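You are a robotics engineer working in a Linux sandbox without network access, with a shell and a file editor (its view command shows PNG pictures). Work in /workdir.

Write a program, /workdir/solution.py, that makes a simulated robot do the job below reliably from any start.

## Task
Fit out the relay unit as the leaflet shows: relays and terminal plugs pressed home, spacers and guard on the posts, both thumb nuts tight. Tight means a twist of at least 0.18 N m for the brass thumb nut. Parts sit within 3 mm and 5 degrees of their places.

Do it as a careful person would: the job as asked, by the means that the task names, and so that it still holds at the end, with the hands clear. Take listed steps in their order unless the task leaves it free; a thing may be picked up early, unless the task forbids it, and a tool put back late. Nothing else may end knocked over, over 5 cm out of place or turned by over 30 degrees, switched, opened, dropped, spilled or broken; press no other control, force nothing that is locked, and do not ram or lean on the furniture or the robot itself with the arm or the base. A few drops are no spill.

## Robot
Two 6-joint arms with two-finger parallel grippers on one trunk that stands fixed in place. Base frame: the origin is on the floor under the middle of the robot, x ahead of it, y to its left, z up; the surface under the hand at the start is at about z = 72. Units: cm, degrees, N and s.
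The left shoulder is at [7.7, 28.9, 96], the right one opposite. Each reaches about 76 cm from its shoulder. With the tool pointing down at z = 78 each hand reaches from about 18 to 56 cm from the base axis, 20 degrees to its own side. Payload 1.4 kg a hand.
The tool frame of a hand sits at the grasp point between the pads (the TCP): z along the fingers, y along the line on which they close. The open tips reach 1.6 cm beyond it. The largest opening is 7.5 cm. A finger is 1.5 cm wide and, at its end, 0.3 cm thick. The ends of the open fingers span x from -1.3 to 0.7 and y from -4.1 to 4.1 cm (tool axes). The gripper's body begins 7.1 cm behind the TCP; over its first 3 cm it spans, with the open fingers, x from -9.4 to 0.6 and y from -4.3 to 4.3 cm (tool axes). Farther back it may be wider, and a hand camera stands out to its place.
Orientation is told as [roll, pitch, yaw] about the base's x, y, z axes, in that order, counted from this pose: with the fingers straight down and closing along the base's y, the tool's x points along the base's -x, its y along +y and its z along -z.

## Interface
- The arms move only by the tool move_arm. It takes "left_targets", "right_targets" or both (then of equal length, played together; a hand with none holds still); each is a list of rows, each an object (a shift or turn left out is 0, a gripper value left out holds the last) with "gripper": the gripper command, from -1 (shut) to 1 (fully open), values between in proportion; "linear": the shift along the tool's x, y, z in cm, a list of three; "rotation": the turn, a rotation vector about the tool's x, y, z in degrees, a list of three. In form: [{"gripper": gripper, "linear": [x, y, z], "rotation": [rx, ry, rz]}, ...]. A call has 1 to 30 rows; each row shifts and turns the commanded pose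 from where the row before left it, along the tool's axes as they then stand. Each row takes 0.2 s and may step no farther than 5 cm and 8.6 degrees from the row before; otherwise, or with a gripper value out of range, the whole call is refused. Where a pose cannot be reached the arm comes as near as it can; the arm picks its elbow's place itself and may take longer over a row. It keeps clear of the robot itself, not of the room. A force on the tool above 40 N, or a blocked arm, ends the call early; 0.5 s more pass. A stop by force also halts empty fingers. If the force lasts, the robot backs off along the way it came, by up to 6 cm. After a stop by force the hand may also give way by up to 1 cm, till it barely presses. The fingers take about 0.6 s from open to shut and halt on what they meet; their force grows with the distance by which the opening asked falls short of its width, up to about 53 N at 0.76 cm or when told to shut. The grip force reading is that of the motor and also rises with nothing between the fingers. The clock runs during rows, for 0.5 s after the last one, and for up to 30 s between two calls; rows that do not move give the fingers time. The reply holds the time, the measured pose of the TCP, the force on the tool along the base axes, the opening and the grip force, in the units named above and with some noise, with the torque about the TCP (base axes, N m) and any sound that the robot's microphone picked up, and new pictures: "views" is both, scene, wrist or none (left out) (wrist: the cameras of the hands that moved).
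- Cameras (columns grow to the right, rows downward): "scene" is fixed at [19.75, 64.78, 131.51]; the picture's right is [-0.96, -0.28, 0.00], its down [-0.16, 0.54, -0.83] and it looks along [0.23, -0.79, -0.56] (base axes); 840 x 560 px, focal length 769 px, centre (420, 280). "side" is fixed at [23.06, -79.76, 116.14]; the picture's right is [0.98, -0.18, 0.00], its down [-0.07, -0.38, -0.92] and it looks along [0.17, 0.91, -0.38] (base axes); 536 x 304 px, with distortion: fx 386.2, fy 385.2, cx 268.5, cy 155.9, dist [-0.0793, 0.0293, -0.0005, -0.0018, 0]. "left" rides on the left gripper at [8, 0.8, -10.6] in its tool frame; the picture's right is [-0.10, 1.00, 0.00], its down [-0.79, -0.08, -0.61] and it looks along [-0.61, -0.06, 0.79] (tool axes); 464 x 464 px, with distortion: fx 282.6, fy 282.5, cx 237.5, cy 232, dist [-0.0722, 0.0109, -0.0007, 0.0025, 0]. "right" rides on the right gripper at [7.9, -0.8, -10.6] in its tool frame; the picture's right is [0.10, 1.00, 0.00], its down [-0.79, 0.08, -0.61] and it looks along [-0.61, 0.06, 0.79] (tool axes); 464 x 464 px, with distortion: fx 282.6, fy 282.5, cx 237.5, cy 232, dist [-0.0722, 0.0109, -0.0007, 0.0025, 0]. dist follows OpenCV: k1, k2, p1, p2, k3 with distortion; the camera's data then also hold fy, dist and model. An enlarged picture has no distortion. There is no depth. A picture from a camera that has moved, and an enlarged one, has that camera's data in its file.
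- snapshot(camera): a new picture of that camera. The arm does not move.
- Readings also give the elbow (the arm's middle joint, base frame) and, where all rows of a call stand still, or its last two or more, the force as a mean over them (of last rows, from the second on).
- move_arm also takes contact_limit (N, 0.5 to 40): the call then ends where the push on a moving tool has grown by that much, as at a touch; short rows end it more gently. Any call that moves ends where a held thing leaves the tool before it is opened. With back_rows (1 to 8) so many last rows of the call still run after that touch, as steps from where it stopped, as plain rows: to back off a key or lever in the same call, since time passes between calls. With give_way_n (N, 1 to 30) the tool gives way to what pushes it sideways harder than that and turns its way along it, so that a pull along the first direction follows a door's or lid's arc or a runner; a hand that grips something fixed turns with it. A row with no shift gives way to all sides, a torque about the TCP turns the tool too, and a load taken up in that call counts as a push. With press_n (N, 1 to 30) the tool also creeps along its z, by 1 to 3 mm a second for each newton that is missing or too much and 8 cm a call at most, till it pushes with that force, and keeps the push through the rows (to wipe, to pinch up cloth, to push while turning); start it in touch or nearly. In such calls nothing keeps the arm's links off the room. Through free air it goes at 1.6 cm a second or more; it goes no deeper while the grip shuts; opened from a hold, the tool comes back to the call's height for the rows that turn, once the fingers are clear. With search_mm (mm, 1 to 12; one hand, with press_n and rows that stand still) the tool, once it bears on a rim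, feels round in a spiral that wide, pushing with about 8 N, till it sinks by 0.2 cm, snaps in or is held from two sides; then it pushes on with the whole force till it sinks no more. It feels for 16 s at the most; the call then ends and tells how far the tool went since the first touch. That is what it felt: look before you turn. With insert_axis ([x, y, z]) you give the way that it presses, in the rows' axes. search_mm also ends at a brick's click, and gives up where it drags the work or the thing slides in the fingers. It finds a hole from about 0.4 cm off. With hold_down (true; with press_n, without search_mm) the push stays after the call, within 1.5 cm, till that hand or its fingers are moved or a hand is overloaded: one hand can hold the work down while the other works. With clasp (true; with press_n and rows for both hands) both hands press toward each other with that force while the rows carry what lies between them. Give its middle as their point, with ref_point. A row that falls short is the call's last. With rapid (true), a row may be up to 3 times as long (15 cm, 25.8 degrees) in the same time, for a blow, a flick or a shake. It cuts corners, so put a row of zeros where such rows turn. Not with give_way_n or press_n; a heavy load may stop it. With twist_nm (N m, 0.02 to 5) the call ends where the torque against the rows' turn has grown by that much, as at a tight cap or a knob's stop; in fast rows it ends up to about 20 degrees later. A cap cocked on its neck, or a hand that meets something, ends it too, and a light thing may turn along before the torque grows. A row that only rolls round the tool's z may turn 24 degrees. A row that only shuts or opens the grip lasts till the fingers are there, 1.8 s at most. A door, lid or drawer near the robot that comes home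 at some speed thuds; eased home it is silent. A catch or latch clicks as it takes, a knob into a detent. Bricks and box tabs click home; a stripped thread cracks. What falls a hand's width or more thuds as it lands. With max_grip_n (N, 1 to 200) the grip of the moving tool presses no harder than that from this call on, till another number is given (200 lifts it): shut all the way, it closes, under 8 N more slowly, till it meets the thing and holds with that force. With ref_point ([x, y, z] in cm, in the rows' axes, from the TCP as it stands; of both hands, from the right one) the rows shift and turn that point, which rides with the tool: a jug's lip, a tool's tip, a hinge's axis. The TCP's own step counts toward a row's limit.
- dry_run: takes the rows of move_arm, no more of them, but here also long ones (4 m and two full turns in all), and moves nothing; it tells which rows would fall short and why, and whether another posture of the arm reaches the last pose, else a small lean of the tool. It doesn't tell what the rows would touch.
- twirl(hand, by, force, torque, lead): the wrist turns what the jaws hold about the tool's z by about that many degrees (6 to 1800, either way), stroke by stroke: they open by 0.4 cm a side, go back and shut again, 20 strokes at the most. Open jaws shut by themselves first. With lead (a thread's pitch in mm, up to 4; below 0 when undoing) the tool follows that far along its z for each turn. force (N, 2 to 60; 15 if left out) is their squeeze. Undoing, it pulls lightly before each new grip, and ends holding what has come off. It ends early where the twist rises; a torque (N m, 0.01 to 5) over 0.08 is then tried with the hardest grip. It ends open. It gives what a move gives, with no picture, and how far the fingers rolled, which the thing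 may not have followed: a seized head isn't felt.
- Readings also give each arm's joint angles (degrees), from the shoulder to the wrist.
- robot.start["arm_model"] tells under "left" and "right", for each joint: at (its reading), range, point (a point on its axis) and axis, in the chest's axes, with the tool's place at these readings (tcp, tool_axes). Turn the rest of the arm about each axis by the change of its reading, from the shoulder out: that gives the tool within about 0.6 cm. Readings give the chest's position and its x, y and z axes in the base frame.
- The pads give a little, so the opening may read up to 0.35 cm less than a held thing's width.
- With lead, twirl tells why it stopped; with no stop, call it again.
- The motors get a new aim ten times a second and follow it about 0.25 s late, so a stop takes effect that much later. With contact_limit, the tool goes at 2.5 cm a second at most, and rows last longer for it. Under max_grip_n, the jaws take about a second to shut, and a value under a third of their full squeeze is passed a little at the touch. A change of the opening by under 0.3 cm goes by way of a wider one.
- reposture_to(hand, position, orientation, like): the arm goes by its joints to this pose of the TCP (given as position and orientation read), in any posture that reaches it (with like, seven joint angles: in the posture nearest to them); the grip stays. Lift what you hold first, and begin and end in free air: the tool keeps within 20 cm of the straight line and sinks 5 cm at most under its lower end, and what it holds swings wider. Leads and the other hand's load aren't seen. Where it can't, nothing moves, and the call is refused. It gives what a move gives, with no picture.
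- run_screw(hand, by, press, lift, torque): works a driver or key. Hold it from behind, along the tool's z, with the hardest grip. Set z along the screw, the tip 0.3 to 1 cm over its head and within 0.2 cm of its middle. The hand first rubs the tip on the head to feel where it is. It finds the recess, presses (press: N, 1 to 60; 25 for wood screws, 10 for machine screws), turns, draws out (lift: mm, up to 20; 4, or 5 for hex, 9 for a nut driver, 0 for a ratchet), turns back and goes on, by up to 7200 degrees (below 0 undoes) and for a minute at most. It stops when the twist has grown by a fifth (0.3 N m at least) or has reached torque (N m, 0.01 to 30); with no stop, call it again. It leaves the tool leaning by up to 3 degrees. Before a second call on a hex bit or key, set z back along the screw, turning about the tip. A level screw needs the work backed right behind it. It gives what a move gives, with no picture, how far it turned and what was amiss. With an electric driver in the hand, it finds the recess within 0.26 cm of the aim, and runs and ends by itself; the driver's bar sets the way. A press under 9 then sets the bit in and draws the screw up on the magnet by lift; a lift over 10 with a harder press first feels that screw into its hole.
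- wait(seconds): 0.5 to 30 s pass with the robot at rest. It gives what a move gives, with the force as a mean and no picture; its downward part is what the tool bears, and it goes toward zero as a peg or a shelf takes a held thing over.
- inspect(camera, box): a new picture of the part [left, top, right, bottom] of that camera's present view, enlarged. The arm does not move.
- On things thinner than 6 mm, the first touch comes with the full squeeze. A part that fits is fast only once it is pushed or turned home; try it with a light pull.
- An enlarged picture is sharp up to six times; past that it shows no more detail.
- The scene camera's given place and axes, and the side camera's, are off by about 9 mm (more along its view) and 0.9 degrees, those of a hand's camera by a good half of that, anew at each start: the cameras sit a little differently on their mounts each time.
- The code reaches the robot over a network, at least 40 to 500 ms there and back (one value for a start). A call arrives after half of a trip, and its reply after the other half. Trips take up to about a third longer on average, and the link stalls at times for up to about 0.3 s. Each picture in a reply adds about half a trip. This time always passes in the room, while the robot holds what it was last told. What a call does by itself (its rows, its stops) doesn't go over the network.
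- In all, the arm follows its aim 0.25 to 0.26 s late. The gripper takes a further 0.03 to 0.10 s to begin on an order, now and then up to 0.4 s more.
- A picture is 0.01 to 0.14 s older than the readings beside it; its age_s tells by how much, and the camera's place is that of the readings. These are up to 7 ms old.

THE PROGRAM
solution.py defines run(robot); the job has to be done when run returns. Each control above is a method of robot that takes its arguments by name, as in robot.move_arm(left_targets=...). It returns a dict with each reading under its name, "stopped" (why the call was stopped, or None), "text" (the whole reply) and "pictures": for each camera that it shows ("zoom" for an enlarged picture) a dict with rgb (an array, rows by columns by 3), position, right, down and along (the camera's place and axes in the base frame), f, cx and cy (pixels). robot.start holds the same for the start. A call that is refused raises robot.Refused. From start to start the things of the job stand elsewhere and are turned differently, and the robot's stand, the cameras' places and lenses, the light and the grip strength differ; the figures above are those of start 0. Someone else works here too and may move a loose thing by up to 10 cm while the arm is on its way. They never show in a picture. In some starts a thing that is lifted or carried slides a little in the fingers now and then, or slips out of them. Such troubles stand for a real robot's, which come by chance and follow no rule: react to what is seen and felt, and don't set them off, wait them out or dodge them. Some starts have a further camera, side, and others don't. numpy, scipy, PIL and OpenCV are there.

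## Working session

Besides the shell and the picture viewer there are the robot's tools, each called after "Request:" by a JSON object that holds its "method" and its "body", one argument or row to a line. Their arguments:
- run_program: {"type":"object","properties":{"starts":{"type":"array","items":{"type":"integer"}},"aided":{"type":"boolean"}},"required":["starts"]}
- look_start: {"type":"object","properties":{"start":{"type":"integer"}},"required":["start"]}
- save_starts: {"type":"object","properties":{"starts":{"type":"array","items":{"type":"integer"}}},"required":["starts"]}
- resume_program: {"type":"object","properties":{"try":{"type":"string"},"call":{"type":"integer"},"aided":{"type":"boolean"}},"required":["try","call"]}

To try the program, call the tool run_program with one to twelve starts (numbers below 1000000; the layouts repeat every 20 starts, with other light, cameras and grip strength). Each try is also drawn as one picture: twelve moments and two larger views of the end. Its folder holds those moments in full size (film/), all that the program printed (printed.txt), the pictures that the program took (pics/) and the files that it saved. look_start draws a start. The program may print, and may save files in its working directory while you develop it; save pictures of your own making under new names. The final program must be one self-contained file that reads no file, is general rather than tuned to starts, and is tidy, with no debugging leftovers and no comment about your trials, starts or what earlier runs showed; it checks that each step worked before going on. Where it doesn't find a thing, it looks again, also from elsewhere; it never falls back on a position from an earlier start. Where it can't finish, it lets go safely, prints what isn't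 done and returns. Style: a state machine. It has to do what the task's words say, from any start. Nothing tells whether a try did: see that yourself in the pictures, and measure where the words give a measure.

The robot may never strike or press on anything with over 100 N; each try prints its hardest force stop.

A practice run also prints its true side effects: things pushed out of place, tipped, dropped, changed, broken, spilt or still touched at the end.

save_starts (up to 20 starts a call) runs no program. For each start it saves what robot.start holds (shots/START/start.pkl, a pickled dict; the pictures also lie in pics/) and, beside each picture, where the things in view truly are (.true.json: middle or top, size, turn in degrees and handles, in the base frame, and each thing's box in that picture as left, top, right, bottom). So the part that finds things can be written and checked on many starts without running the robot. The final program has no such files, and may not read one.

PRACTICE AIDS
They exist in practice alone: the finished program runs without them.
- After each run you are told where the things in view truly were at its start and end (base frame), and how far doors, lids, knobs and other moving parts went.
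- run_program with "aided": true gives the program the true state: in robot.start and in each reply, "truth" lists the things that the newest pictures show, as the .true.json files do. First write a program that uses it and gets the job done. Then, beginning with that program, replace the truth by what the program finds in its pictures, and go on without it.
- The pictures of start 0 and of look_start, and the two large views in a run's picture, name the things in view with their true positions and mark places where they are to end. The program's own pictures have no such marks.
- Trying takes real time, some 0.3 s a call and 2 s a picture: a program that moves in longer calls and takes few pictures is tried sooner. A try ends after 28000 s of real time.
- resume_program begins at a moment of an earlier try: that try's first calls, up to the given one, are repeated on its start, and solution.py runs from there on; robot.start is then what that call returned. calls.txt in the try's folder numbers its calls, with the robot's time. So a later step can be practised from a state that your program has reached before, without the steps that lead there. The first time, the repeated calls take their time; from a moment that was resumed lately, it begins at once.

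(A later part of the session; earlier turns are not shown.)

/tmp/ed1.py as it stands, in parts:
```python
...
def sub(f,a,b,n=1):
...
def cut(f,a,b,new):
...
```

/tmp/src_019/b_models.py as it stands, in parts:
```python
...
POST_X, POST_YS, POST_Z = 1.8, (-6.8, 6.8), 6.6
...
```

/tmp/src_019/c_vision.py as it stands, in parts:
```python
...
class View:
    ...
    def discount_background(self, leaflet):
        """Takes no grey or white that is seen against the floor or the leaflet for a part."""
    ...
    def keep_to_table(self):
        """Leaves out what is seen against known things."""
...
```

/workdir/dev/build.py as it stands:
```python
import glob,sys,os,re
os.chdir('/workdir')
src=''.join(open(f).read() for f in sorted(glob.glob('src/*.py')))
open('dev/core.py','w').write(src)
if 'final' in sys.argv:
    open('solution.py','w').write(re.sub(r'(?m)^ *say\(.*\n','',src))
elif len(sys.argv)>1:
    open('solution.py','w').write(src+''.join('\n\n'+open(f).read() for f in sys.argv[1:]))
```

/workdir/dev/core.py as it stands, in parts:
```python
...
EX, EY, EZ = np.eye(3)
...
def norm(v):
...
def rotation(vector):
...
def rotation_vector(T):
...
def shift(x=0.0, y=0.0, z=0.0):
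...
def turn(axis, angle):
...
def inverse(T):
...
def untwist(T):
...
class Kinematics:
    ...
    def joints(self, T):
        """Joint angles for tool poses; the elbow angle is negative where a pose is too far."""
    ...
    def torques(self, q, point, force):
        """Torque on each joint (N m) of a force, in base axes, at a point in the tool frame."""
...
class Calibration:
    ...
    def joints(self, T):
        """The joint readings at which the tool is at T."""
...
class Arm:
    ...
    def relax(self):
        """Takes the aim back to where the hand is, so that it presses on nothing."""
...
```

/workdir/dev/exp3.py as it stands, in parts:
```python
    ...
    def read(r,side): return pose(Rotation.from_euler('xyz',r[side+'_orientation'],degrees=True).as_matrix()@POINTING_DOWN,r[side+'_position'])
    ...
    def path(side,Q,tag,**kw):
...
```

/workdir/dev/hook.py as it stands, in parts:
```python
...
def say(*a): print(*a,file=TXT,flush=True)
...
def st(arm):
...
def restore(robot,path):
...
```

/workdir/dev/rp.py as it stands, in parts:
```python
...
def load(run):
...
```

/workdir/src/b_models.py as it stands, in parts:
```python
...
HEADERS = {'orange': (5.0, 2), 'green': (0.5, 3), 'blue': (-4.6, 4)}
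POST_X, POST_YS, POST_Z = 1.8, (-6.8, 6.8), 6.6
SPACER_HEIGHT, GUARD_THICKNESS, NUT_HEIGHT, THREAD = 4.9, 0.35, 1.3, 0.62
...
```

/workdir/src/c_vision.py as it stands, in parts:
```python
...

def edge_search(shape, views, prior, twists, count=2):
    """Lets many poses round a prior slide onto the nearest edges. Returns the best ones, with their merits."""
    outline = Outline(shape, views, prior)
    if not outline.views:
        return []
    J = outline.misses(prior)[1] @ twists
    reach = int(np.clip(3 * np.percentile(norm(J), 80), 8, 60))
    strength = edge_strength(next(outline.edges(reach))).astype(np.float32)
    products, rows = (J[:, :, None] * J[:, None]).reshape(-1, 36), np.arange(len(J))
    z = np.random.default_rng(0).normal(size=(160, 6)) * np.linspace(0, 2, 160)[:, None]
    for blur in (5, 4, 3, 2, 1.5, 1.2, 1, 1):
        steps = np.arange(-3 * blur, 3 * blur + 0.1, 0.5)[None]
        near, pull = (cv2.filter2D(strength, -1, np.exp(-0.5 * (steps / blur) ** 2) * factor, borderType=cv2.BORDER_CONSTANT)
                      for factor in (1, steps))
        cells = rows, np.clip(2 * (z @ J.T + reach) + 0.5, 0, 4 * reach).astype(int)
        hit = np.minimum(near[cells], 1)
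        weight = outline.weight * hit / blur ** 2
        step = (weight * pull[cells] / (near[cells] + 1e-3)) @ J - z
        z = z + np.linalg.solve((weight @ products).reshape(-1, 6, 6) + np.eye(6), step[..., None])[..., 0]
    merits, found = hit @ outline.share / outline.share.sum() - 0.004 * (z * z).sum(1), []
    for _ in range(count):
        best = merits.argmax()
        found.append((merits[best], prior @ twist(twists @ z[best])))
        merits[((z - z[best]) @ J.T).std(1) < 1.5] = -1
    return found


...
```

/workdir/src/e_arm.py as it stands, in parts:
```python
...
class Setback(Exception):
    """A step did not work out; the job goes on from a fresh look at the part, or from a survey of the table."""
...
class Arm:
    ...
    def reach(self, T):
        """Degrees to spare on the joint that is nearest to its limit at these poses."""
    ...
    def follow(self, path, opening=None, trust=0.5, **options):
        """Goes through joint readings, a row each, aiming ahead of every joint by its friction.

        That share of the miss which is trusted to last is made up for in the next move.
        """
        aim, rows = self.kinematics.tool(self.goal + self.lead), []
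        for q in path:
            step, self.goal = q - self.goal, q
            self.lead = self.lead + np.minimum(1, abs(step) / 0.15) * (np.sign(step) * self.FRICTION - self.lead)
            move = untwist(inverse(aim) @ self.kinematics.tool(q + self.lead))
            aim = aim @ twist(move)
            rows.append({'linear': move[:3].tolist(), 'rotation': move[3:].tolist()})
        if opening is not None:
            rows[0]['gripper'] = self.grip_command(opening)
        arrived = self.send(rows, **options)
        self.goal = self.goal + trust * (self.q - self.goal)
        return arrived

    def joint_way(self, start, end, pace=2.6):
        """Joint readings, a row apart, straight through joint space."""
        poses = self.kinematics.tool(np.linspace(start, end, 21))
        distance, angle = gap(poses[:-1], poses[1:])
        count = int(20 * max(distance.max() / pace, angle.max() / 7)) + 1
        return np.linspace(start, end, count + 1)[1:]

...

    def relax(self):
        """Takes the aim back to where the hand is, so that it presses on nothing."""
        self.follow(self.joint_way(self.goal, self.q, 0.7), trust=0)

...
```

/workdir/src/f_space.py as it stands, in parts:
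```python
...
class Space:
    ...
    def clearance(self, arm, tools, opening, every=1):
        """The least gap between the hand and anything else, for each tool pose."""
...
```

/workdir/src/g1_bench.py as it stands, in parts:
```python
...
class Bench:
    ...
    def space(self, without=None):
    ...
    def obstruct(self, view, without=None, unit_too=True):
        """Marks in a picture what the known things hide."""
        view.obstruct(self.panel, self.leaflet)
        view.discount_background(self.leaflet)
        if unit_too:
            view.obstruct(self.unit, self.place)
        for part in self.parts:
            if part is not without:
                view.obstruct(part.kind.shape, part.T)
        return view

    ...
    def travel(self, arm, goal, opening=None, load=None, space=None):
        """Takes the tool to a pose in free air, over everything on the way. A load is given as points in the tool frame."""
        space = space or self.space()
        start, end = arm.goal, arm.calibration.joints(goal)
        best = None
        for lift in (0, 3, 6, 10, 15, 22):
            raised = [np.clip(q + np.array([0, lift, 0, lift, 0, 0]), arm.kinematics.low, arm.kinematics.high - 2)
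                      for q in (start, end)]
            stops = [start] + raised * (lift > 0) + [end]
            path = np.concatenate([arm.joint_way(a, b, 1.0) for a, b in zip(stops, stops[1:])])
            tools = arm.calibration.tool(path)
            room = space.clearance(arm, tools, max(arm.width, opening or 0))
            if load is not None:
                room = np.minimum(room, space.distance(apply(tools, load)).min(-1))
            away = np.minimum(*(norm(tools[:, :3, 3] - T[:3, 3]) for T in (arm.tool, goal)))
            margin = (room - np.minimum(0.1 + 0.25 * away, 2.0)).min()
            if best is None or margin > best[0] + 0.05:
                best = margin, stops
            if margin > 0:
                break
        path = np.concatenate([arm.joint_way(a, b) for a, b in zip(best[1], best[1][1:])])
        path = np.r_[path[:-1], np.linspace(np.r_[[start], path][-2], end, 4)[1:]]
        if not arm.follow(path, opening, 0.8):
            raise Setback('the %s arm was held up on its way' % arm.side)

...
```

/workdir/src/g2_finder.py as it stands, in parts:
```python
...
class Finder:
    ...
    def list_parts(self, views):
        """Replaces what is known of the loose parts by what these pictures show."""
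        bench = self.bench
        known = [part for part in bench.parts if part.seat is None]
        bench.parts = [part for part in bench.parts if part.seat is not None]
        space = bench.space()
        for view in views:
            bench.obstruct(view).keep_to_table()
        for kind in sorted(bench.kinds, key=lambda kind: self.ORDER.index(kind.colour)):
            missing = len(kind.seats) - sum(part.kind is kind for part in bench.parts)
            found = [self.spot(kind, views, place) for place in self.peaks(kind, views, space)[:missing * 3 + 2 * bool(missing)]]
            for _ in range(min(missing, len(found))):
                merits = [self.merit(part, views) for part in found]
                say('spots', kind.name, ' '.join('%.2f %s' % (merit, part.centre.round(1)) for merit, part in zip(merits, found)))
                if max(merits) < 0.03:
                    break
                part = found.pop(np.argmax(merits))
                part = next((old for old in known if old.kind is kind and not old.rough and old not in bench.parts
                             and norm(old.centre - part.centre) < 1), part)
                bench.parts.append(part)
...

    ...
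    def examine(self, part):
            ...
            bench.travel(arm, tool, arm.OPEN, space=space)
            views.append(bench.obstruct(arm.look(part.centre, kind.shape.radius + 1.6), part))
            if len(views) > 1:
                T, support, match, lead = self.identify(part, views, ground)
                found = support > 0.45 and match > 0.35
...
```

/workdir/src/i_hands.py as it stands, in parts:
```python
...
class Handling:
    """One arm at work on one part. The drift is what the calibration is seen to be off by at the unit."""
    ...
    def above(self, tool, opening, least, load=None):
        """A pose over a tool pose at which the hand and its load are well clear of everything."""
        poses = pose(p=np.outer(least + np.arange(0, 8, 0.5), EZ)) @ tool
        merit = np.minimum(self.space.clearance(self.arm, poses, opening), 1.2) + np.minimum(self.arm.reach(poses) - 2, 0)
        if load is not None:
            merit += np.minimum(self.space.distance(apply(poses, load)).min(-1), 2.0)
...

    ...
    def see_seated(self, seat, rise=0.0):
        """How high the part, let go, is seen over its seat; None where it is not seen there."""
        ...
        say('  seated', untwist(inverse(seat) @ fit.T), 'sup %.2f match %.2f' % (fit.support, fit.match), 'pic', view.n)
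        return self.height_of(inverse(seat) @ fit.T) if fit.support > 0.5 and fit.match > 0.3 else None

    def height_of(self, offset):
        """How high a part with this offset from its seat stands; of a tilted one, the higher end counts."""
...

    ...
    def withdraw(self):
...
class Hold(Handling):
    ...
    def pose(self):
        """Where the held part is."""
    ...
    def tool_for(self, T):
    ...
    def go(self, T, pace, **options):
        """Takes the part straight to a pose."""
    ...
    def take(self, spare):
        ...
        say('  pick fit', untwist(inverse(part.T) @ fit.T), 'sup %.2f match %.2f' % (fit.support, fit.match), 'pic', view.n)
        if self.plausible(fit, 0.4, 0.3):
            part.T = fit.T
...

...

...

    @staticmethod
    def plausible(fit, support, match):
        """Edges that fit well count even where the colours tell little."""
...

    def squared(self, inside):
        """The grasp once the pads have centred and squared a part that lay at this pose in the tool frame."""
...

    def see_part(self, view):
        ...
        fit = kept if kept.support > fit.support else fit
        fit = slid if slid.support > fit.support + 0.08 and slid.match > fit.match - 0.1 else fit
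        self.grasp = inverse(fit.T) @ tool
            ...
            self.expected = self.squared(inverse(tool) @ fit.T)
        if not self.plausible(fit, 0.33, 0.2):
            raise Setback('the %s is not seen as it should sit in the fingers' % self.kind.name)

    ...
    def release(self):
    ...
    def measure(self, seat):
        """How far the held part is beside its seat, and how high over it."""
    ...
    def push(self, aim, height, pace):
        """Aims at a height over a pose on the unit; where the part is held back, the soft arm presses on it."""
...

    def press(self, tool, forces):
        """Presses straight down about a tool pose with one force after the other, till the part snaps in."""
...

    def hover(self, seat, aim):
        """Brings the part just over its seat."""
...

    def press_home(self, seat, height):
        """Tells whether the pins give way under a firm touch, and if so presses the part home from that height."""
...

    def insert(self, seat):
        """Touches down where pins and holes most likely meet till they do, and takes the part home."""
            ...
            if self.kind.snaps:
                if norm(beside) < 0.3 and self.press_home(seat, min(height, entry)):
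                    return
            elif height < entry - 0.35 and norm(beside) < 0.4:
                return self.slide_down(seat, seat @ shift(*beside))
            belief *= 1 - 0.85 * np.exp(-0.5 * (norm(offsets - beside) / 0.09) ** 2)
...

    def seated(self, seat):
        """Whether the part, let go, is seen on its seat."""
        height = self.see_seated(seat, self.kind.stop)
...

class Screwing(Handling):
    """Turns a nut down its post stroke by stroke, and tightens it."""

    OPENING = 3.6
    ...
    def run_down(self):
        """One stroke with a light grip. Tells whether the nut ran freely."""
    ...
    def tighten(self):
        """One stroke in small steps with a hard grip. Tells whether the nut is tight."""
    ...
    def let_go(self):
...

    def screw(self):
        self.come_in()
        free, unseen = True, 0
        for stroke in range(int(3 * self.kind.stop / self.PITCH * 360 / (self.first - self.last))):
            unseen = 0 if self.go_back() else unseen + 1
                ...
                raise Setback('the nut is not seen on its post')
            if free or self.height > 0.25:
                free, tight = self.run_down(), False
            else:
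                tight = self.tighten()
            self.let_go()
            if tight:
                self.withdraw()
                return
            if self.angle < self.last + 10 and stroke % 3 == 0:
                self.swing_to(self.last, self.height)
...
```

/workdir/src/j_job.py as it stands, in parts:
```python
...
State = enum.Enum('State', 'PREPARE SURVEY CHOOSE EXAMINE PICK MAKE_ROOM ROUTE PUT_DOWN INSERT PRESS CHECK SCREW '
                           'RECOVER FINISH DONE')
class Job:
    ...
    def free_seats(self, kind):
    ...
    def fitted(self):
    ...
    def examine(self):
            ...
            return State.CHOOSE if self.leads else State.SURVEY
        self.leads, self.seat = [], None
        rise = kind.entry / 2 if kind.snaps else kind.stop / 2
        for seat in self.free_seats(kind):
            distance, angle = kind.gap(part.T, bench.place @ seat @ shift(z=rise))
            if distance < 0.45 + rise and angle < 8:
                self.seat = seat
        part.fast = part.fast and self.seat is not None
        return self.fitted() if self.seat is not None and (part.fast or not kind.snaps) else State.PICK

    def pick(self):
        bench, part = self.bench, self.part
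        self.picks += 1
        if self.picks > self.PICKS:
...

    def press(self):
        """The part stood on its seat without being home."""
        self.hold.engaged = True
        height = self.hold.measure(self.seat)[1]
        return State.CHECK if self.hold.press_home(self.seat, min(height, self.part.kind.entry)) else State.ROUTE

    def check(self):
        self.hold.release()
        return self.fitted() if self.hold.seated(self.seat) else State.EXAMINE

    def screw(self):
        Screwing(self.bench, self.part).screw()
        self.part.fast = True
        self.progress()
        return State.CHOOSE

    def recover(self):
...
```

```bash
cd /workdir/runs; for r in 021_*; do echo == $r; awk '/^## INSERT guard/{on=1} /^## (CHOOSE|RECOVER|EXAMINE)/{on=0} on' $r/out.txt | grep -E "measured|push|seated|peck" | tail -7 | cut -c1-130; done
```

```text
== 021_start123
  push 0.90 [-0.00 -0.00 1.13 -0.19 0.02 -0.14] F [-1.20 -0.40 -0.40] M [-0.05 0.05 0.00] w 3.78 
  measured [-0.05 -0.02 1.16 -0.27 0.16 -0.19]
  push -0.30 [0.05 0.06 0.50 -0.26 -0.03 -0.25] F [6.90 2.70 2.70] M [-0.09 0.04 0.01] w 3.78 
  measured [0.01 0.01 0.49 0.13 -0.07 -0.17]
  push 2.00 [-0.01 -0.03 0.42 -0.00 0.19 0.06] F [-4.10 -2.70 3.10] M [0.10 -0.08 -0.03] w 3.78 
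  push 4.00 [-0.06 -0.00 0.39 -0.10 0.19 0.06] F [-2.40 -1.20 5.40] M [0.02 0.01 0.02] w 3.78 
  seated [-0.03 0.03 0.34 -0.54 -0.02 -0.22] sup 0.80 match 0.93 pic 223
== 021_start124
  push 0.90 [0.02 -0.06 1.16 -0.05 -0.07 -0.18] F [1.60 -0.70 0.00] M [0.02 0.01 -0.01] w 3.78 
  measured [0.02 -0.02 1.15 -0.08 -0.04 -0.11]
  push -0.30 [-0.01 -0.09 0.40 -0.07 0.05 -0.15] F [1.60 -0.20 2.30] M [-0.08 0.00 -0.04] w 3.78 
  measured [0.05 -0.04 0.43 -0.20 0.02 -0.09]
  push 2.00 [-0.02 -0.01 0.40 0.10 -0.10 -0.07] F [2.20 0.20 3.60] M [-0.01 0.06 -0.05] w 3.78 
  push 4.00 [0.00 0.03 0.33 0.10 -0.00 -0.00] F [-2.10 0.60 4.40] M [-0.11 0.03 -0.01] w 3.78 
  seated [0.05 0.06 0.01 -0.06 0.12 -0.11] sup 0.96 match 0.93 pic 204
== 021_start126
 peck [0.00 0.00]
  measured [0.00 0.04 2.16 0.05 -0.05 0.08]
  push 0.90 [-0.07 0.05 0.88 0.16 -0.06 -0.21] F [1.30 0.50 -0.20] M [-0.01 0.02 0.00] w 3.77 
  measured [0.01 -0.00 0.95 -0.10 -0.04 -0.18]
  push -0.30 [0.01 0.03 0.02 -0.10 -0.14 -0.12] F [-1.30 -0.10 2.30] M [-0.21 0.05 -0.02] w 3.77 
  measured [0.06 0.00 0.10 -1.30 -0.22 -0.18]
  seated [-0.00 -0.05 0.08 -0.89 0.06 -0.18] sup 0.95 match 0.85 pic 176
== 021_start128
== 021_start131
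== 021_start134
== 021_start135
  push 0.90 [0.04 0.06 0.95 -0.01 0.03 0.06] F [-0.20 -0.70 0.30] M [0.02 0.06 0.02] w 3.75 
  measured [0.05 0.08 0.97 0.03 -0.09 0.05]
  push -0.30 [0.05 0.03 0.40 0.02 -0.19 0.03] F [1.10 0.00 2.50] M [0.05 0.01 0.03] w 3.75 
  measured [0.08 0.09 0.43 -0.03 -0.28 -0.08]
  push 2.00 [0.00 -0.05 0.41 0.01 0.10 -0.08] F [-0.30 -0.90 4.30] M [0.02 0.02 0.03] w 3.75 
  push 4.00 [-0.03 -0.00 0.38 0.00 -0.00 -0.00] F [2.10 1.60 6.50] M [-0.14 0.04 0.00] w 3.75 
  seated [0.09 0.05 0.42 0.21 -0.02 -0.14] sup 0.91 match 0.94 pic 185
== 021_start138
  push 0.90 [0.01 -0.02 1.13 -0.06 -0.02 0.04] F [-0.90 0.60 0.80] M [0.00 -0.02 0.01] w 3.77 
  measured [-0.00 -0.00 1.15 -0.08 -0.11 0.11]
  push -0.30 [0.03 -0.04 0.43 -0.08 -0.12 0.11] F [-0.90 0.00 3.70] M [0.01 0.03 0.02] w 3.77 
  measured [0.01 -0.03 0.46 -0.27 -0.14 0.07]
  push 2.00 [-0.08 -0.08 0.43 0.11 -0.19 -0.13] F [-5.00 2.20 3.50] M [-0.05 -0.09 -0.04] w 3.77 
  push 4.00 [-0.05 0.01 0.42 0.00 -0.19 -0.03] F [1.60 -0.80 5.80] M [0.12 0.06 0.00] w 3.77 
  seated [0.01 0.07 0.07 0.05 0.07 0.25] sup 0.94 match 0.94 pic 176
== 021_start140
  push 0.90 [-0.01 -0.02 0.75 0.01 0.02 -0.11] F [2.10 0.60 0.10] M [-0.01 0.03 0.01] w 3.76 
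  measured [-0.02 0.03 0.80 0.08 -0.05 -0.07]
  push -0.30 [0.01 -0.02 0.36 0.18 -0.24 -0.04] F [0.10 0.80 3.00] M [-0.21 0.08 -0.03] w 3.76 
  measured [-0.02 0.02 0.43 -0.04 -0.29 -0.12]
  push 2.00 [0.01 -0.00 0.26 0.10 -0.37 -0.13] F [4.20 2.20 5.00] M [-0.15 0.04 0.00] w 3.76 
  push 4.00 [-0.01 -0.01 0.22 0.20 -0.47 0.04] F [2.80 2.70 4.80] M [-0.12 0.08 -0.03] w 3.76 
  seated [0.01 0.07 -0.01 0.19 0.08 -0.37] sup 0.96 match 0.95 pic 188
== 021_start149
  push 0.90 [0.05 0.12 0.57 -0.07 -0.09 0.08] F [1.30 0.00 -0.30] M [0.07 0.02 0.05] w 3.78 
  measured [-0.05 0.02 0.57 -0.13 -0.06 -0.01]
  push -0.30 [-0.04 -0.02 0.46 -0.13 -0.25 0.06] F [-2.30 0.70 1.60] M [0.06 -0.02 -0.03] w 3.78 
  measured [-0.05 0.01 0.49 0.02 -0.30 0.01]
  push 2.00 [0.02 0.05 0.17 -0.09 -0.28 0.01] F [-1.00 1.00 1.50] M [0.00 0.07 -0.03] w 3.78 
  push 4.00 [0.04 0.16 0.00 -0.01 -0.00 0.20] F [-11.30 4.80 3.40] M [-0.11 -0.09 -0.04] w 3.78 
  seated [0.05 0.11 0.08 0.20 0.10 0.19] sup 0.91 match 0.93 pic 193
== 021_start150
  push 0.90 [0.07 -0.08 1.08 -0.22 -0.28 -0.19] F [0.00 -0.20 0.30] M [0.01 0.02 -0.01] w 3.77 
  measured [0.09 0.01 1.05 -0.02 -0.31 -0.13]
  push -0.30 [0.01 -0.00 0.38 -0.02 -0.32 -0.13] F [0.70 0.00 2.90] M [0.23 0.10 0.05] w 3.77 
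  measured [0.09 0.01 0.46 0.34 -0.37 -0.14]
  push 2.00 [-0.06 -0.05 0.28 0.10 -0.01 -0.10] F [-0.70 0.80 3.50] M [0.04 0.01 -0.01] w 3.77 
  push 4.00 [-0.05 -0.02 0.24 0.10 -0.01 -0.10] F [2.10 -0.80 6.40] M [0.07 0.09 0.01] w 3.77 
  seated [0.07 0.01 0.34 1.74 0.16 -0.29] sup 0.87 match 0.94 pic 219
== 021_start152
 peck [0.00 0.00]
  measured [0.12 0.06 2.40 0.14 -0.16 0.02]
  push 0.90 [-0.12 -0.06 0.69 -0.17 0.10 0.01] F [-2.40 -1.30 -1.20] M [-0.01 -0.01 0.03] w 3.76 
  measured [-0.03 -0.16 0.71 -0.30 -0.05 -0.01]
  push -0.30 [0.13 0.07 0.02 0.21 -0.30 -0.10] F [-2.00 -0.90 1.40] M [-0.05 0.00 0.03] w 3.76 
  measured [0.07 -0.02 0.01 0.49 -0.27 -0.03]
  seated [0.09 0.00 -0.00 0.23 0.07 -0.13] sup 0.95 match 0.95 pic 213
```

```bash
cd /workdir/runs; grep -h -B3 "SETBACK" 021_start135/out.txt | cut -c1-250 | head -40; echo; grep -h "SETBACK" 021_*/out.txt | sort | uniq -c; grep -h "in hand" 021_*/out.txt | awk '{for(i=1;i<=NF;i++) if($i=="sup"){print $(i+1), $(i+3); break}}' | python3 -c "
import sys,numpy as np
a=np.array([l.split() for l in sys.stdin],float);print(len(a),np.percentile(a[:,0],[0,1,2,5,10,50]),np.percentile(a[:,1],[0,1,2,5,10,50]))"
```

```text
  closed 2.6 2.7
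## ROUTE relay clock 247
  in hand [-0.39 -0.01 0.22 0.23 -3.63 -0.16] sup 0.78 match -0.28 kept 0.23 | wide [-0.63 -0.00 0.46 0.08 0.40 -0.12] sup 0.90 match -0.23 pic 54
SETBACK Setback('the relay is not seen as it should sit in the fingers')
--
  check 0 height 0.47 miss [-0.06 -0.05 0.03] trim [-0.19 0.32 0.16]
  gripped 2.44
  stroke False angle 39 (array([-0.03, -0.24, 0.54]), np.float64(39.204575641074)) F [1.20 1.50 0.60] M [-0.14 -0.10 -0.02] w 2.35  stopped in row 3 (right hand): the torque grew by the amount asked; the commanded pose is now the measured one
SETBACK Setback('the nut did not run down')
--
  seated [-0.06 -0.06 0.48 0.01 -0.01 -2.11] sup 0.97 match 0.80 pic 485
  check 0 height 0.48 miss [-0.02 -0.06 0.10] trim [-0.21 0.31 0.13]
  gripped 2.44
SETBACK Refused('row 1 steps farther than a row can; nothing moved')
--
  check 0 height 0.47 miss [-0.03 -0.08 -0.01] trim [0.28 -0.18 0.17]
  gripped 2.44
  stroke False angle -241 (array([-0.11, 0.22, 0.46]), np.float64(119.24387188736748)) F [3.30 2.20 2.10] M [0.00 -0.16 -0.04] w 2.44  stopped in row 2 (right hand): the torque grew by the amount asked; the commanded pose is now the measured one
SETBACK Setback('the nut did not run down')
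--
  check 0 height 0.44 miss [-0.00 0.04 0.13] trim [0.31 -0.44 0.11]
  gripped 2.41
  stroke False angle -242 (array([-0.02, 0.13, 0.57]), np.float64(118.48991195199736)) F [2.60 1.20 1.10] M [0.05 -0.02 -0.04] w 2.44  stopped in row 2 (right hand): the torque grew by the amount asked; the commanded pose is now the measured one
SETBACK Setback('the nut did not run down')
--
  check 0 height 0.45 miss [-0.02 0.04 -0.10] trim [0.39 -0.50 0.11]
  gripped 2.38
  stroke False angle -242 (array([-0.07, 0.16, 0.41]), np.float64(117.8249462558817)) F [6.30 3.90 0.10] M [-0.17 -0.06 0.03] w 2.41  stopped in row 3 (right hand): the torque grew by the amount asked; the commanded pose is now the measured one
SETBACK Setback('the nut did not run down')

      1 SETBACK Refused('row 1 steps farther than a row can; nothing moved')
      1 SETBACK Setback('the fingers did not close on the spacer')
      1 SETBACK Setback('the guard has slid too far in the fingers')
      1 SETBACK Setback('the guard slipped out')
      4 SETBACK Setback('the hand was stopped with the spacer')
      4 SETBACK Setback('the nut did not run down')
      5 SETBACK Setback('the nut is not seen where it was')
      1 SETBACK Setback('the orange plug is not seen where it was')
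      1 SETBACK Setback('the relay did not go onto its seat')
      1 SETBACK Setback('the relay is not seen as it should sit in the fingers')
      3 SETBACK Setback('the right arm was held up on its way')
     15 SETBACK Setback('the spacer is not seen as it should sit in the fingers')
      1 SETBACK Setback('the spacer is not seen where it was')
927 [0.19 0.68 0.7  0.74 0.79 0.89] [-0.85 -0.17  0.12  0.49  0.57  0.79]
```

```bash
cd /workdir; cp -r src /tmp/src_021; cat > /tmp/e22.py <<'EOF'
exec(open('/tmp/ed1.py').read())
# 1: background discount only where parts are searched for
sub('g1_bench.py',"""        view.obstruct(self.panel, self.leaflet)
        view.discount_background(self.leaflet)
        if unit_too:""","""        view.obstruct(self.panel, self.leaflet)
        if unit_too:""")
sub('g2_finder.py',"""            bench.obstruct(view).keep_to_table()
""","""            bench.obstruct(view).keep_to_table()
            view.discount_background(bench.leaflet)
""")
sub('g2_finder.py',"""kind.shape.radius + 1.6), part))
""","""kind.shape.radius + 1.6), part))
            views[-1].discount_background(bench.leaflet)
""")
sub('c_vision.py',"""

def edge_search(""","""
    def plausible(self, support, match):
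        \"\"\"Edges that fit very well count even where the colours tell little, as in glare.\"\"\"
        return self.support > support + 0.3 * (self.match < match)


def edge_search(""")
cut('i_hands.py',"    @staticmethod\n    def plausible","    def squared","")
sub('i_hands.py',"self.plausible(fit, 0.4, 0.3)","fit.plausible(0.4, 0.3)")
sub('i_hands.py',"self.plausible(fit, 0.33, 0.2)","fit.plausible(0.33, 0.2)")
sub('i_hands.py',"if fit.support > 0.5 and fit.match > 0.3 else None","if fit.plausible(0.5, 0.3) else None")
sub('i_hands.py',"fit = slid if slid.support > fit.support + 0.08 and slid.match > fit.match - 0.1 else fit",
    "fit = slid if slid.support > fit.support + (0.08 if slid.match > fit.match - 0.1 else 0.3) else fit")
# 2: shoulder
sub('b_models.py',"POST_X, POST_YS, POST_Z = 1.8, (-6.8, 6.8), 6.6","POST_X, POST_YS, POST_Z, SHOULDER_Z = 1.8, (-6.8, 6.8), 6.6, 5.35")
cut('e_arm.py',"    def press(self","    def relax",'''    def press(self, T, point, forces):
        """Aims each joint so far beyond a pose that the tool, held there, pushes at a point with these forces in turn."""
        q, kinematics = self.calibration.joints(T), self.kinematics
        aims = [np.clip(q + self.SOFTNESS * kinematics.torques(q, point, force), kinematics.low + 0.7, kinematics.high - 0.7)
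                for force in forces]
        return self.follow(np.concatenate([self.joint_way(a, b, 0.4) for a, b in zip([self.goal] + aims, aims)]), trust=0)

''')
sub('e_arm.py',"""        for q in path:
            step""","""        for q in np.r_[self.joint_way(self.goal, path[0], 4, 8)[:-1], path]:
            step""")
sub('e_arm.py',"def joint_way(self, start, end, pace=2.6):","def joint_way(self, start, end, pace=2.6, swing=7.0):")
sub('e_arm.py',"angle.max() / 7))","angle.max() / swing))")
cut('i_hands.py',"    def press(self, tool","    def hover",'''    def press(self, tool, *forces):
        """Pushes on the part, about a tool pose, with one force after the other."""
        if not self.arm.press(tool, inverse(self.grasp)[:3, 3], forces):
            raise Setback('the hand was stopped with the ' + self.kind.name)
        self.part.fast |= self.kind.snaps and ('snap' in self.arm.heard or 'click' in self.arm.heard)
        say('  push %.2f' % -forces[-1][2], untwist(inverse(shift(z=-1) @ self.drift @ tool @ inverse(self.grasp)) @ shift(z=-1) @ self.pose), st(self.arm))

''')
cut('i_hands.py',"    def press_home","    def insert",'''    def press_home(self, seat, touched):
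        """Tells whether the part, touching at that height, gives way to a firm push, and if so presses it home."""
        home = shift(z=-min(touched, self.kind.entry)) @ self.arm.tool
        for forces in ((3, 5.5), range(8, 28, 3)):
            for force in forces:
                self.press(home, -force * EZ)
                if self.part.fast:
                    self.engaged = True
                    return True
            beside, height = self.measure(seat)
            self.engaged = height < max(self.kind.entry - 0.1, touched - 0.08) and norm(beside) < 0.3
            if not self.engaged:
                break
        return self.engaged

    def wiggle(self, seat, height, bearing):
        """Rubs the part lightly to and fro, in a star of strokes, on what holds it up."""
        sideways = rotation(np.outer(bearing + 157.5 * np.arange(8), EZ)) @ EX
        self.press(self.tool_for(self.bench.place @ seat @ shift(z=height)), *(3 * sideways - 1.5 * EZ), -EZ)

    def slide_down(self, seat):
        """Lowers the part along its post as far as it goes, also past the shoulder in which the thread ends."""
        self.engaged = True
        shoulder, stop = SHOULDER_Z - seat[2, 3], self.kind.stop
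        if shoulder > stop:
            self.push(seat, max(shoulder - 0.8, -0.2), 0.15)
            for bearing in range(0, 180, 36):
                if self.measure(seat)[1] < max(shoulder - 0.35, 0.2):
                    break
                self.wiggle(seat, shoulder, bearing)
            else:
                return
        self.push(seat, stop - 0.3, 0.3)
        rest = self.measure(seat)[1] - stop
        if rest > 0.25:
            self.press(shift(z=-min(rest, 0.8)) @ self.arm.tool, -2 * EZ, -4 * EZ)

''')
sub('i_hands.py',"self.press_home(seat, min(height, entry))","self.press_home(seat, height)")
sub('i_hands.py',"return self.slide_down(seat, seat @ shift(*beside))","return self.slide_down(seat)")
cut('i_hands.py',"\n    def seated(self, seat)","\n\nclass Screwing","")
sub('i_hands.py',"""    def height_of(self""",'''    def seated(self, seat, rise, known=False):
        """Whether the part, let go at about that height, is all the way down; where it is not seen, a known height counts."""
        height = self.see_seated(seat, rise)
        if height is None and not known:
            return False
        self.part.fast = self.kind.snaps and (rise if height is None else height) < 0.25
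        return (rise if height is None else height) < self.kind.stop + 0.25

    def height_of(self''')
cut('j_job.py',"        self.leads, self.seat = [], None\n","    def pick(",'''        self.leads, self.seat = [], None
        for seat in self.free_seats(kind):
            offsets = inverse(bench.place @ seat) @ part.T @ kind.symmetries
            offset = offsets[norm(rotation_vector(offsets)).argmin()]
            if norm(offset[:2, 3]) < 0.45 and abs(offset[2, 3]) < kind.entry + 0.2 and norm(rotation_vector(offset)) < 12:
                self.seat, part.T = seat, bench.place @ seat @ offset
                if Handling(bench, bench.active, part).seated(seat, offset[2, 3], True):
                    return self.fitted()
        part.fast = False
        return State.PICK

''')
cut('j_job.py',"    def press(self)","    def screw(",'''    def press(self):
        """The part stood on its seat without being all the way down."""
        hold = self.hold
        hold.engaged = True
        height = hold.measure(self.seat)[1]
        if not self.part.kind.snaps:
            hold.slide_down(self.seat)
        elif not hold.press_home(self.seat, height):
            return State.ROUTE
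        return State.CHECK

    def check(self):
        self.hold.release()
        return self.fitted() if self.hold.seated(self.seat, self.part.kind.stop) else State.EXAMINE

''')
# 3: above
cut('i_hands.py',"        poses = pose(p=np.outer(least","        if load is not None:",'''        heights = np.arange(0, least + 8, 0.5)
        poses = pose(p=np.outer(heights, EZ)) @ tool
        merit = np.minimum(self.space.clearance(self.arm, poses, opening), 1.2) + np.minimum(self.arm.reach(poses) - 2, 0)
        merit += np.minimum(heights - least, 0)
''')
# 4: travel
sub('g1_bench.py',"""        for lift in (0, 3, 6, 10, 15, 22):
            raised = [np.clip(q + np.array([0, lift, 0, lift, 0, 0]), arm.kinematics.low, arm.kinematics.high - 2)
                      for q in (start, end)]
            stops = [start] + raised * (lift > 0) + [end]
""","""        for stretch, lift in [(stretch, lift) for stretch in (0, 12, 24) for lift in (0, 3, 6, 10, 15, 22)]:
            detour = np.array([0, lift - stretch / 3, -stretch, lift + stretch * 2 / 3, 0, 0])
            raised = [np.clip(q + detour, arm.kinematics.low + 2, arm.kinematics.high - 2) for q in (start, end)]
            stops = [start] + raised * int(detour.any()) + [end]
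""")
# 6: a nut that binds high up
sub('i_hands.py',"""        free, unseen = True, 0
""","""        bound = unseen = 0
""")
sub('i_hands.py',"""            if free or self.height > 0.25:
                free, tight = self.run_down(), False
            else:
                tight = self.tighten()
            self.let_go()
            if tight:
                self.withdraw()
                return
""","""            if bound < (4 if self.height > 0.25 else 1):
                bound, tight = 0 if self.run_down() else bound + 1, False
            else:
                tight = self.tighten()
            self.let_go()
            if tight:
                self.withdraw()
                if (self.see_seated(self.part.seat, self.height) or 0) > 0.3:
                    raise Setback('the nut binds before it is down')
                return
""")
EOF
python3 /tmp/e22.py && python3 dev/build.py dev/hook.py dev/main.py && bash dev/smoke.sh; cat dev/st.py | head -30; ls dev; cd dev; python3 st.py '021_*' | grep -v "torque grew" | cut -c1-260
```

```text
undefined set()
unknown attrs set()
reached first move
"list stopped moves"
from rp import *
for run in sorted(glob.glob('../runs/'+sys.argv[1])):
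    L=load(run);S=[l for l in L if l['kind']=='start'][0]['start'];K={s:Kinematics(S,s) for s in('left','right')}
    for l in L:
        if l['kind']=='move' and not l['ok'] and 'twist_nm' not in l['options']:
            k=K[l['side']];T=k.tool(l['q']);G_=k.tool(l['goal'])
            print(run[-3:],l['side'],'t%.0f'%l['clock'],len(l['rows']),'q',l['q'],'goal',l['goal'],'at',T[:3,3],'to',G_[:3,3],'F',l['F'])
print(k.low,k.high)
__pycache__
a.txt
arm19.pkl
b.txt
ba.py
brd.py
build.py
cal1.py
cal2.py
cal3.py
cal3b.py
cal4.py
cal5.py
close.pkl
col1.py
core.py
core0.py
dv.py
ef.py
exp1.py
exp2.py
exp3.py
exp4.py
exp5.py
exp6.py
exp7.py
f1.py
f2.py
f3.py
f4.py
g1.py
hook.py
k1.py
k2.py
k3.py
k4.py
k5.py
kin.py
main.py
mf.py
mont.py
mounts.pkl
mp.py
mu.py
ortho.py
pk.py
r1.py
r2.py
r3.py
r4.py
r5.py
rb.py
rp.py
sc.py
show.py
smoke.sh
src_017
st.py
sv.py
t1.py
t10.py
t11.py
t12.py
t13.py
t14.py
t15.py
t16.py
t17.py
t18.py
t19.py
t2.py
t20.py
t21.py
t3.py
t4.py
t5.py
t6.py
t7.py
t8.py
t9.py
t9b.py
truth.py
unit.pkl
123 right t660 20 q [5.29 94.75 133.45 -43.93 2.25 -4.80] goal [12.47 91.85 130.33 -39.17 -14.37 79.99] at [23.23 -28.12 82.21] to [25.92 -25.51 82.10] F [-0.3, -2.0, 1.3]
123 right t663 10 q [5.29 94.64 133.37 -43.86 2.24 -4.79] goal [5.21 104.17 121.30 -22.41 2.25 -4.88] at [23.23 -28.12 82.21] to [23.39 -28.14 89.83] F [-0.6, -1.0, 0.0]
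131 left t871 5 q [0.42 17.09 10.69 -0.70 -0.37 -84.58] goal [0.39 16.25 -2.62 9.81 -0.36 -84.60] at [60.87 25.92 82.70] to [60.60 25.88 87.78] F [-27.1, 0.6, -6.1]
131 left t874 6 q [0.61 15.40 7.38 0.31 -0.36 -84.39] goal [0.42 13.46 -2.41 8.00 -0.36 -84.48] at [61.25 26.11 82.68] to [60.82 25.92 85.21] F [-21.7, -0.3, -2.1]
131 left t878 5 q [0.61 15.47 9.93 -1.06 -0.35 -84.39] goal [0.58 12.20 -2.26 7.99 -0.33 -84.43] at [60.91 26.11 81.58] to [60.54 26.07 83.97] F [1.4, 0.0, -2.3]
131 left t880 6 q [0.64 15.02 9.29 -0.76 -0.44 -84.37] goal [0.57 12.52 -2.07 7.82 -0.36 -84.43] at [60.91 26.11 81.47] to [60.61 26.06 84.19] F [-25.6, -0.4, -3.1]
135 right t1696 18 q [22.15 58.13 87.17 -31.30 3.18 -115.44] goal [20.73 45.67 65.92 -21.95 2.07 -24.07] at [44.95 -17.41 82.04] to [44.57 -16.65 81.96] F [-0.5, 1.6, 4.1]
138 right t1229 21 q [25.36 68.37 107.27 -58.22 -20.23 44.41] goal [46.75 38.58 47.96 -41.66 -0.32 0.76] at [40.07 -17.01 80.96] to [44.82 11.23 85.70] F [3.3, 1.9, -0.5]
140 right t770 19 q [31.68 38.55 38.86 -12.24 15.33 -58.20] goal [33.32 28.08 28.65 -13.15 14.91 -56.06] at [48.69 -2.72 87.97] to [50.24 -0.02 83.84] F [-9.4, -4.7, -1.0]
[-148.00 -28.00 0.00 -164.25 -88.00 -118.00] [173.00 178.00 161.25 11.75 88.00 118.00]
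```

```bash
cd /workdir/dev; cat > t22.py <<'EOF'
from rp import *
L=load('../runs/021_start135')
for l in L:
    if l['kind']=='move' and 1688<l['clock']<1706: print('t%.1f'%l['clock'],len(l['rows']),l['ok'],l['q'],'goal',l['goal'],'F',l['F'],l['M'],l['width'],l['options'],l['heard'])
EOF
python3 t22.py; grep -n "169[0-9]\." ../runs/021_start135/calls.txt | head; cat r5.py; ls ../runs/021_start135/ | tr '\n' ' '; grep -E "checkpoint|^## " ../runs/021_start135/out.txt | grep -A1 -E "guard" | head -40
```

```text
t1688.6 1 True [19.61 44.34 63.90 -21.70 1.90 -12.29] goal [19.52 44.38 63.98 -21.84 1.92 -12.37] F [0.6, 0.3, -0.3] [0.01, -0.05, 0.0] 2.3 {} 
t1689.5 1 True [19.59 44.36 63.95 -21.73 1.91 -12.60] goal [19.52 44.38 63.98 -21.84 1.92 -12.37] F [2.5, 0.5, -0.6] [0.0, 0.01, -0.03] 3.61 {} 
t1690.5 2 True [20.66 45.50 65.70 -21.77 2.12 -24.04] goal [20.77 45.57 65.55 -21.89 2.01 -24.00] F [4.1, 2.1, -0.5] [-0.02, 0.0, -0.03] 3.61 {} 
t1692.2 1 True [20.73 45.67 65.92 -21.95 2.07 -24.07] goal [20.77 45.57 65.55 -21.89 2.01 -24.00] F [1.2, -0.3, 0.1] [0.06, 0.08, -0.04] 2.44 {'max_grip_n': 30} 
t1696.0 18 False [22.15 58.13 87.17 -31.30 3.18 -115.44] goal [20.73 45.67 65.92 -21.95 2.07 -24.07] F [-0.5, 1.6, 4.1] [0.29, 0.02, -0.28] 2.44 {} 
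t1697.0 1 True [21.99 57.89 87.32 -32.37 1.97 -115.64] goal [22.15 58.13 87.17 -31.30 3.18 -115.44] F [0.1, 0.7, 0.3] [0.05, 0.11, -0.16] 3.33 {} 
t1698.4 4 True [21.81 58.87 86.92 -31.39 -0.28 -115.65] goal [21.97 59.43 85.90 -29.43 1.97 -115.66] F [0.7, -0.2, -0.1] [0.01, 0.01, -0.19] 3.33 {} 
t1700.8 6 True [23.94 57.15 79.67 -25.41 0.78 -91.52] goal [23.98 57.01 79.01 -24.34 1.85 -89.27] F [-1.4, -0.7, -0.5] [-0.03, -0.02, 0.02] 4.42 {} 
t1703.0 6 True [24.08 56.04 80.56 -26.93 1.48 -89.56] goal [24.00 56.21 80.75 -26.86 1.85 -89.25] F [0.1, -0.1, 1.3] [-0.07, 0.0, 0.02] 4.42 {} 
t1704.5 5 True [24.06 55.37 81.65 -28.69 1.57 -89.37] goal [24.02 55.26 81.72 -28.77 1.85 -89.24] F [-0.4, 0.1, 0.3] [-0.04, 0.0, -0.03] 4.42 {} 
t1705.9 4 True [24.08 55.05 82.40 -29.88 1.57 -89.35] goal [24.02 54.76 82.18 -29.72 1.85 -89.23] F [1.1, 0.2, 0.5] [-0.04, -0.02, 0.04] 4.42 {} 
1420:1420 1690.5 s move_arm
1421:1421 1690.6 s inspect
1422:1422 1690.7 s inspect
1423:1423 1692.2 s move_arm
1424:1424 1696.0 s move_arm
1425:1425 1697.0 s move_arm
1426:1426 1698.4 s move_arm
from rp import *
from scipy.spatial import cKDTree
D=pickle.load(open('close.pkl','rb'))
def mk(d):
    v=View.__new__(View);v.__dict__.update(d);return v
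def relay(hx,hy,height,radius,base,dx,l0,l1,ly,b0,b1,bw,bz,px,py1,py2,pr,pl,pt):
    s=Shape()
    s.block(-hx-dx,hx+dx,-hy-dx,hy+dx,0.0,base,None)
    rings=[rounded(hx-radius*(1-c),hy-radius*(1-c),radius*max(c,0.05),height-radius*(1-up)) for c,up in((1,0),(0.866,0.5),(0.5,0.866),(0,1))]
    s.loft([rounded(hx,hy,radius,base)]+rings,None,smooth=True,blended=(1,2,3,4),unseen=(0,))
    s.mark(rectangle(l0,l1,-ly,ly,height),EZ,None)
    s.block(b0,b1,-bw,bw,height,height+bz,None)
    for x,y in((-px,py1),(-px,-py1),(px,py2),(px,-py2)): s.loft([circle(x,y,z,r,12) for z,r in((0,pr),(-pl,pr),(-pt,0.04))],None,smooth=True,blended=(1,2),unseen=(0,))
    return s
def guard(hx,hy,t,fx,fy,fz,py,r):
    s=Shape(0.4);s.block(-hx,hx,-hy,hy,0.0,t,None)
    for x in(-hx,hx-fx): s.block(x,x+fx,-fy,fy,-fz,0.0,None,unseen=(1,))
    for y in(-py,py): s.mark(circle(0,y,t,r,24),EZ,None)
    return s
def spacer(r,h,ri):
    s=Shape(0.17);s.rod(0,0,0,h,r,None)
    for z,n in((0,-EZ),(h,EZ)): s.mark(circle(0,0,z,ri),n,None)
    return s
name=sys.argv[1]
make,p,fixed={'relay':(relay,dict(hx=1.35,hy=1.05,height=3.48,radius=.1,base=.41,dx=0,l0=-.55,l1=1.22,ly=.86,b0=-1.2,b1=-.72,bw=.4,bz=.12,px=.8,py1=.65,py2=.35,pr=.13,pl=.55,pt=.7),['hx']),
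 'guard':(guard,dict(hx=1.9,hy=8,t=.3,fx=.2,fy=5.7,fz=.8,py=6.8,r=.38),['py']),'spacer':(spacer,dict(r=.7,h=4.9,ri=.335),['r'])}[name]
data=[[mk(d),T] for d,T in D[name]];free=[k for k in p if k not in fixed]
for it in range(8):
    base=make(**p).finish();tree=cKDTree(base.edge);dP=[]
    for k in free:
        s=make(**{**p,k:p[k]+1e-3});s.lines=[l[:5]+(b[5],) for l,b in zip(s.lines,base.lines)];dP.append((s.finish().edge-base.edge)/1e-3)
    dP=np.array(dP);H=np.eye(len(free))/0.05**2;g=np.zeros(len(free));sup=[];reach=6 if it<4 else 3
    for d in data:
        v,T=d;tw=spread(T,apply(T,base.centre),np.eye(3),[.25]*3,[3]*3);f=refit(base,[v],T,tw,0);d[1]=T=f.T;sup.append(f.support)
        if f.support<0.55: continue
        o=Outline(base,[v],T);c,off=o.edges(reach);m=np.minimum(c,14+.15*c)*np.exp(-(off/reach)**2);b=np.arange(len(m)),m.argmax(1)
        miss,J=o.misses(T,off[b]);w=o.share*edge_strength(c[b])/(1+(miss*2.5/reach)**2)**2
        A=np.einsum('nj,knj->nk',J[:,:3],dP[:,tree.query(o.points)[1]]);Hp=J.T@(J*w[:,None])+np.linalg.inv(tw@tw.T);C=A.T@(J*w[:,None])
        H+=A.T@(A*w[:,None])-C@np.linalg.solve(Hp,C.T);g+=A.T@(w*miss)-C@np.linalg.solve(Hp,J.T@(w*miss))
    print('%.3f'%np.mean(sup),' '.join(f'{k}={x:.3f}' for k,x in p.items()),flush=True)
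    for k,x in zip(free,-np.linalg.solve(H,g)): p[k]+=x
calls.txt cp112.pkl cp1187.pkl cp1190.pkl cp1424.pkl cp1427.pkl cp153.pkl cp163.pkl cp177.pkl cp1824.pkl cp1827.pkl cp1848.pkl cp203.pkl cp222.pkl cp2246.pkl cp2249.pkl cp2649.pkl cp277.pkl cp30.pkl cp317.pkl cp343.pkl cp357.pkl cp384.pkl cp398.pkl cp423.pkl cp437.pkl cp46.pkl cp460.pkl cp474.pkl cp503.pkl cp517.pkl cp540.pkl cp712.pkl cp72.pkl cp726.pkl cp769.pkl cp86.pkl film film.png log.pkl out.txt pics printed.txt solution.py ## EXAMINE guard clock 676
## PICK guard clock 684
## ROUTE guard clock 698
## INSERT guard clock 700
checkpoint 474 INSERT
## CHECK guard clock 719
## EXAMINE guard clock 725
## CHOOSE guard clock 731
checkpoint 503 CHOOSE
```

```bash
cd /workdir/dev; ls -t exp*.py | head -2; cat exp7.py; for r in 123 124 135 138 149 150; do grep -A1 -E "^## INSERT (guard|spacer)" ../runs/021_start$r/out.txt | grep -v "^--" | tr '\n' ' '; echo; done
```

```text
exp7.py
exp6.py
def run(robot):
    arm=Arm(robot,'right');k=arm.kinematics;rng=np.random.default_rng(0);out=[]
    T0=k.tool(arm.q)
    def rows(poses):
        r=[];A=T0
        for B in poses:
            m=untwist(inverse(A)@B);r.append({'linear':m[:3].tolist(),'rotation':m[3:].tolist()});A=B
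        return r
    while len(out)<400:
        y,z,yaw,lean=rng.uniform(-38,15),rng.uniform(73,92),rng.uniform(-150,170),rng.uniform(-35,50)
        xs=np.arange(38,13,-1.0)
        P=np.array([tool_pose((x,y,z),yaw,lean) for x in xs]);q=k.joints(P);ok=k.room(q)>3
        n=len(ok) if ok.all() else ok.argmin()
        if n<12: continue
        P=P[:n];way=k.tool(np.linspace(arm.q,q[0],6)[1:-1])
        try: r=robot.dry_run(right_targets=rows(list(way)+list(P)))
        except robot.Refused as e: print('refused',e);r={'text':'refused'}
        out.append((P,r['text']))
        if len(out)<5: print(y,z,yaw,lean,n,list(r),r['text'])
    pickle.dump((robot.start['arm_model'],robot.start['chest position'],out),open('dry.pkl','wb'))
## INSERT spacer clock 774 checkpoint 444 INSERT ## INSERT spacer clock 963 checkpoint 535 INSERT ## INSERT guard clock 1022 checkpoint 572 INSERT 
## INSERT spacer clock 637 checkpoint 353 INSERT ## INSERT spacer clock 725 checkpoint 402 INSERT ## INSERT guard clock 885 checkpoint 475 INSERT 
## INSERT spacer clock 596 checkpoint 398 INSERT ## INSERT spacer clock 649 checkpoint 437 INSERT ## INSERT guard clock 700 checkpoint 474 INSERT 
## INSERT spacer clock 632 checkpoint 386 INSERT ## INSERT spacer clock 683 checkpoint 423 INSERT ## INSERT guard clock 750 checkpoint 463 INSERT 
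## INSERT spacer clock 604 checkpoint 374 INSERT ## INSERT spacer clock 666 checkpoint 412 INSERT ## INSERT guard clock 734 checkpoint 453 INSERT ## INSERT guard clock 788 checkpoint 492 INSERT 
## INSERT spacer clock 777 checkpoint 454 INSERT ## INSERT spacer clock 833 checkpoint 491 INSERT ## INSERT guard clock 907 checkpoint 533 INSERT ## INSERT guard clock 962 checkpoint 572 INSERT 
```

```bash
cd /workdir/dev; cat > exp8.py <<'EOF'
def run(robot):
    import traceback
    c,(job,state)=restore(robot,'/workdir/runs/021_start135/cp474.pkl');os.environ['NOCP']='1'
    try:
        job.insert();hold=job.hold
        for k in range(6):
            say('AGAIN')
            hold.arm.relax();hold.go(job.bench.place@job.seat@shift(z=1.15),0.3);hold.measure(job.seat)
            hold.slide_down(job.seat)
        say(job.check())
    except Exception: say(traceback.format_exc())
EOF
python3 build.py dev/hook.py dev/exp8.py
```

```text
(no output)
```

Request:
{"method": "resume_program", "body": {
  "try": "021_start135",
  "call": 474
}}

```text
start 135: the program ran to its end; ended at 1189 s after 175 calls; force stops 0; side effects: none; picture: runs/022_start135/film.png
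truly, at the start (base frame, cm): white spacer middle [25.6, 1.0, 74.4], turned 29.0 degrees; white spacer middle [37.4, -23.1, 75.3], turned -65.0 degrees; relay guard middle [32.4, -24.3, 74.6], turned -85.0 degrees; yellow relay middle [31.5, -10.7, 75.0], turned -81.0 degrees; yellow relay middle [24.0, -15.0, 73.0], turned 174.0 degrees; yellow relay middle [33.0, -2.8, 75.0], turned -58.0 degrees; orange terminal plug middle [43.3, -23.3, 73.9], turned -84.0 degrees; green terminal plug middle [38.6, 4.5, 73.9], turned 85.0 degrees; blue terminal plug middle [31.3, 4.5, 73.9], turned 144.0 degrees; brass thumb nut middle [42.9, -36.3, 72.8], turned -91.0 degrees; brass thumb nut middle [39.4, -27.2, 73.5], turned 93.0 degrees; relay unit middle [43.7, -10.3, 76.7], turned -90.0 degrees; relay unit leaflet middle [58.7, -17.8, 86.5], turned -88.0 degrees
truly, at the end (base frame, cm): white spacer middle [45.5, -17.1, 76.5], turned 28.0 degrees; white spacer middle [45.5, -3.5, 76.5], turned 54.0 degrees; relay guard middle [45.5, -10.3, 78.8], turned -90.0 degrees; yellow relay middle [45.6, -6.6, 76.6], turned -90.0 degrees; yellow relay middle [45.6, -14.0, 76.6], turned -90.0 degrees; yellow relay middle [45.5, -10.3, 76.5], turned -90.0 degrees; orange terminal plug middle [40.8, -5.3, 75.1], turned -90.0 degrees; green terminal plug middle [40.8, -9.8, 75.1], turned -90.0 degrees; blue terminal plug middle [40.8, -14.9, 75.1], turned -90.0 degrees; brass thumb nut middle [42.9, -36.3, 72.8], turned -91.0 degrees; brass thumb nut middle [39.4, -27.2, 73.5], turned 93.0 degrees; relay unit middle [43.7, -10.3, 76.7], turned -90.0 degrees; relay unit leaflet middle [58.7, -17.8, 86.5], turned -88.0 degrees
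```

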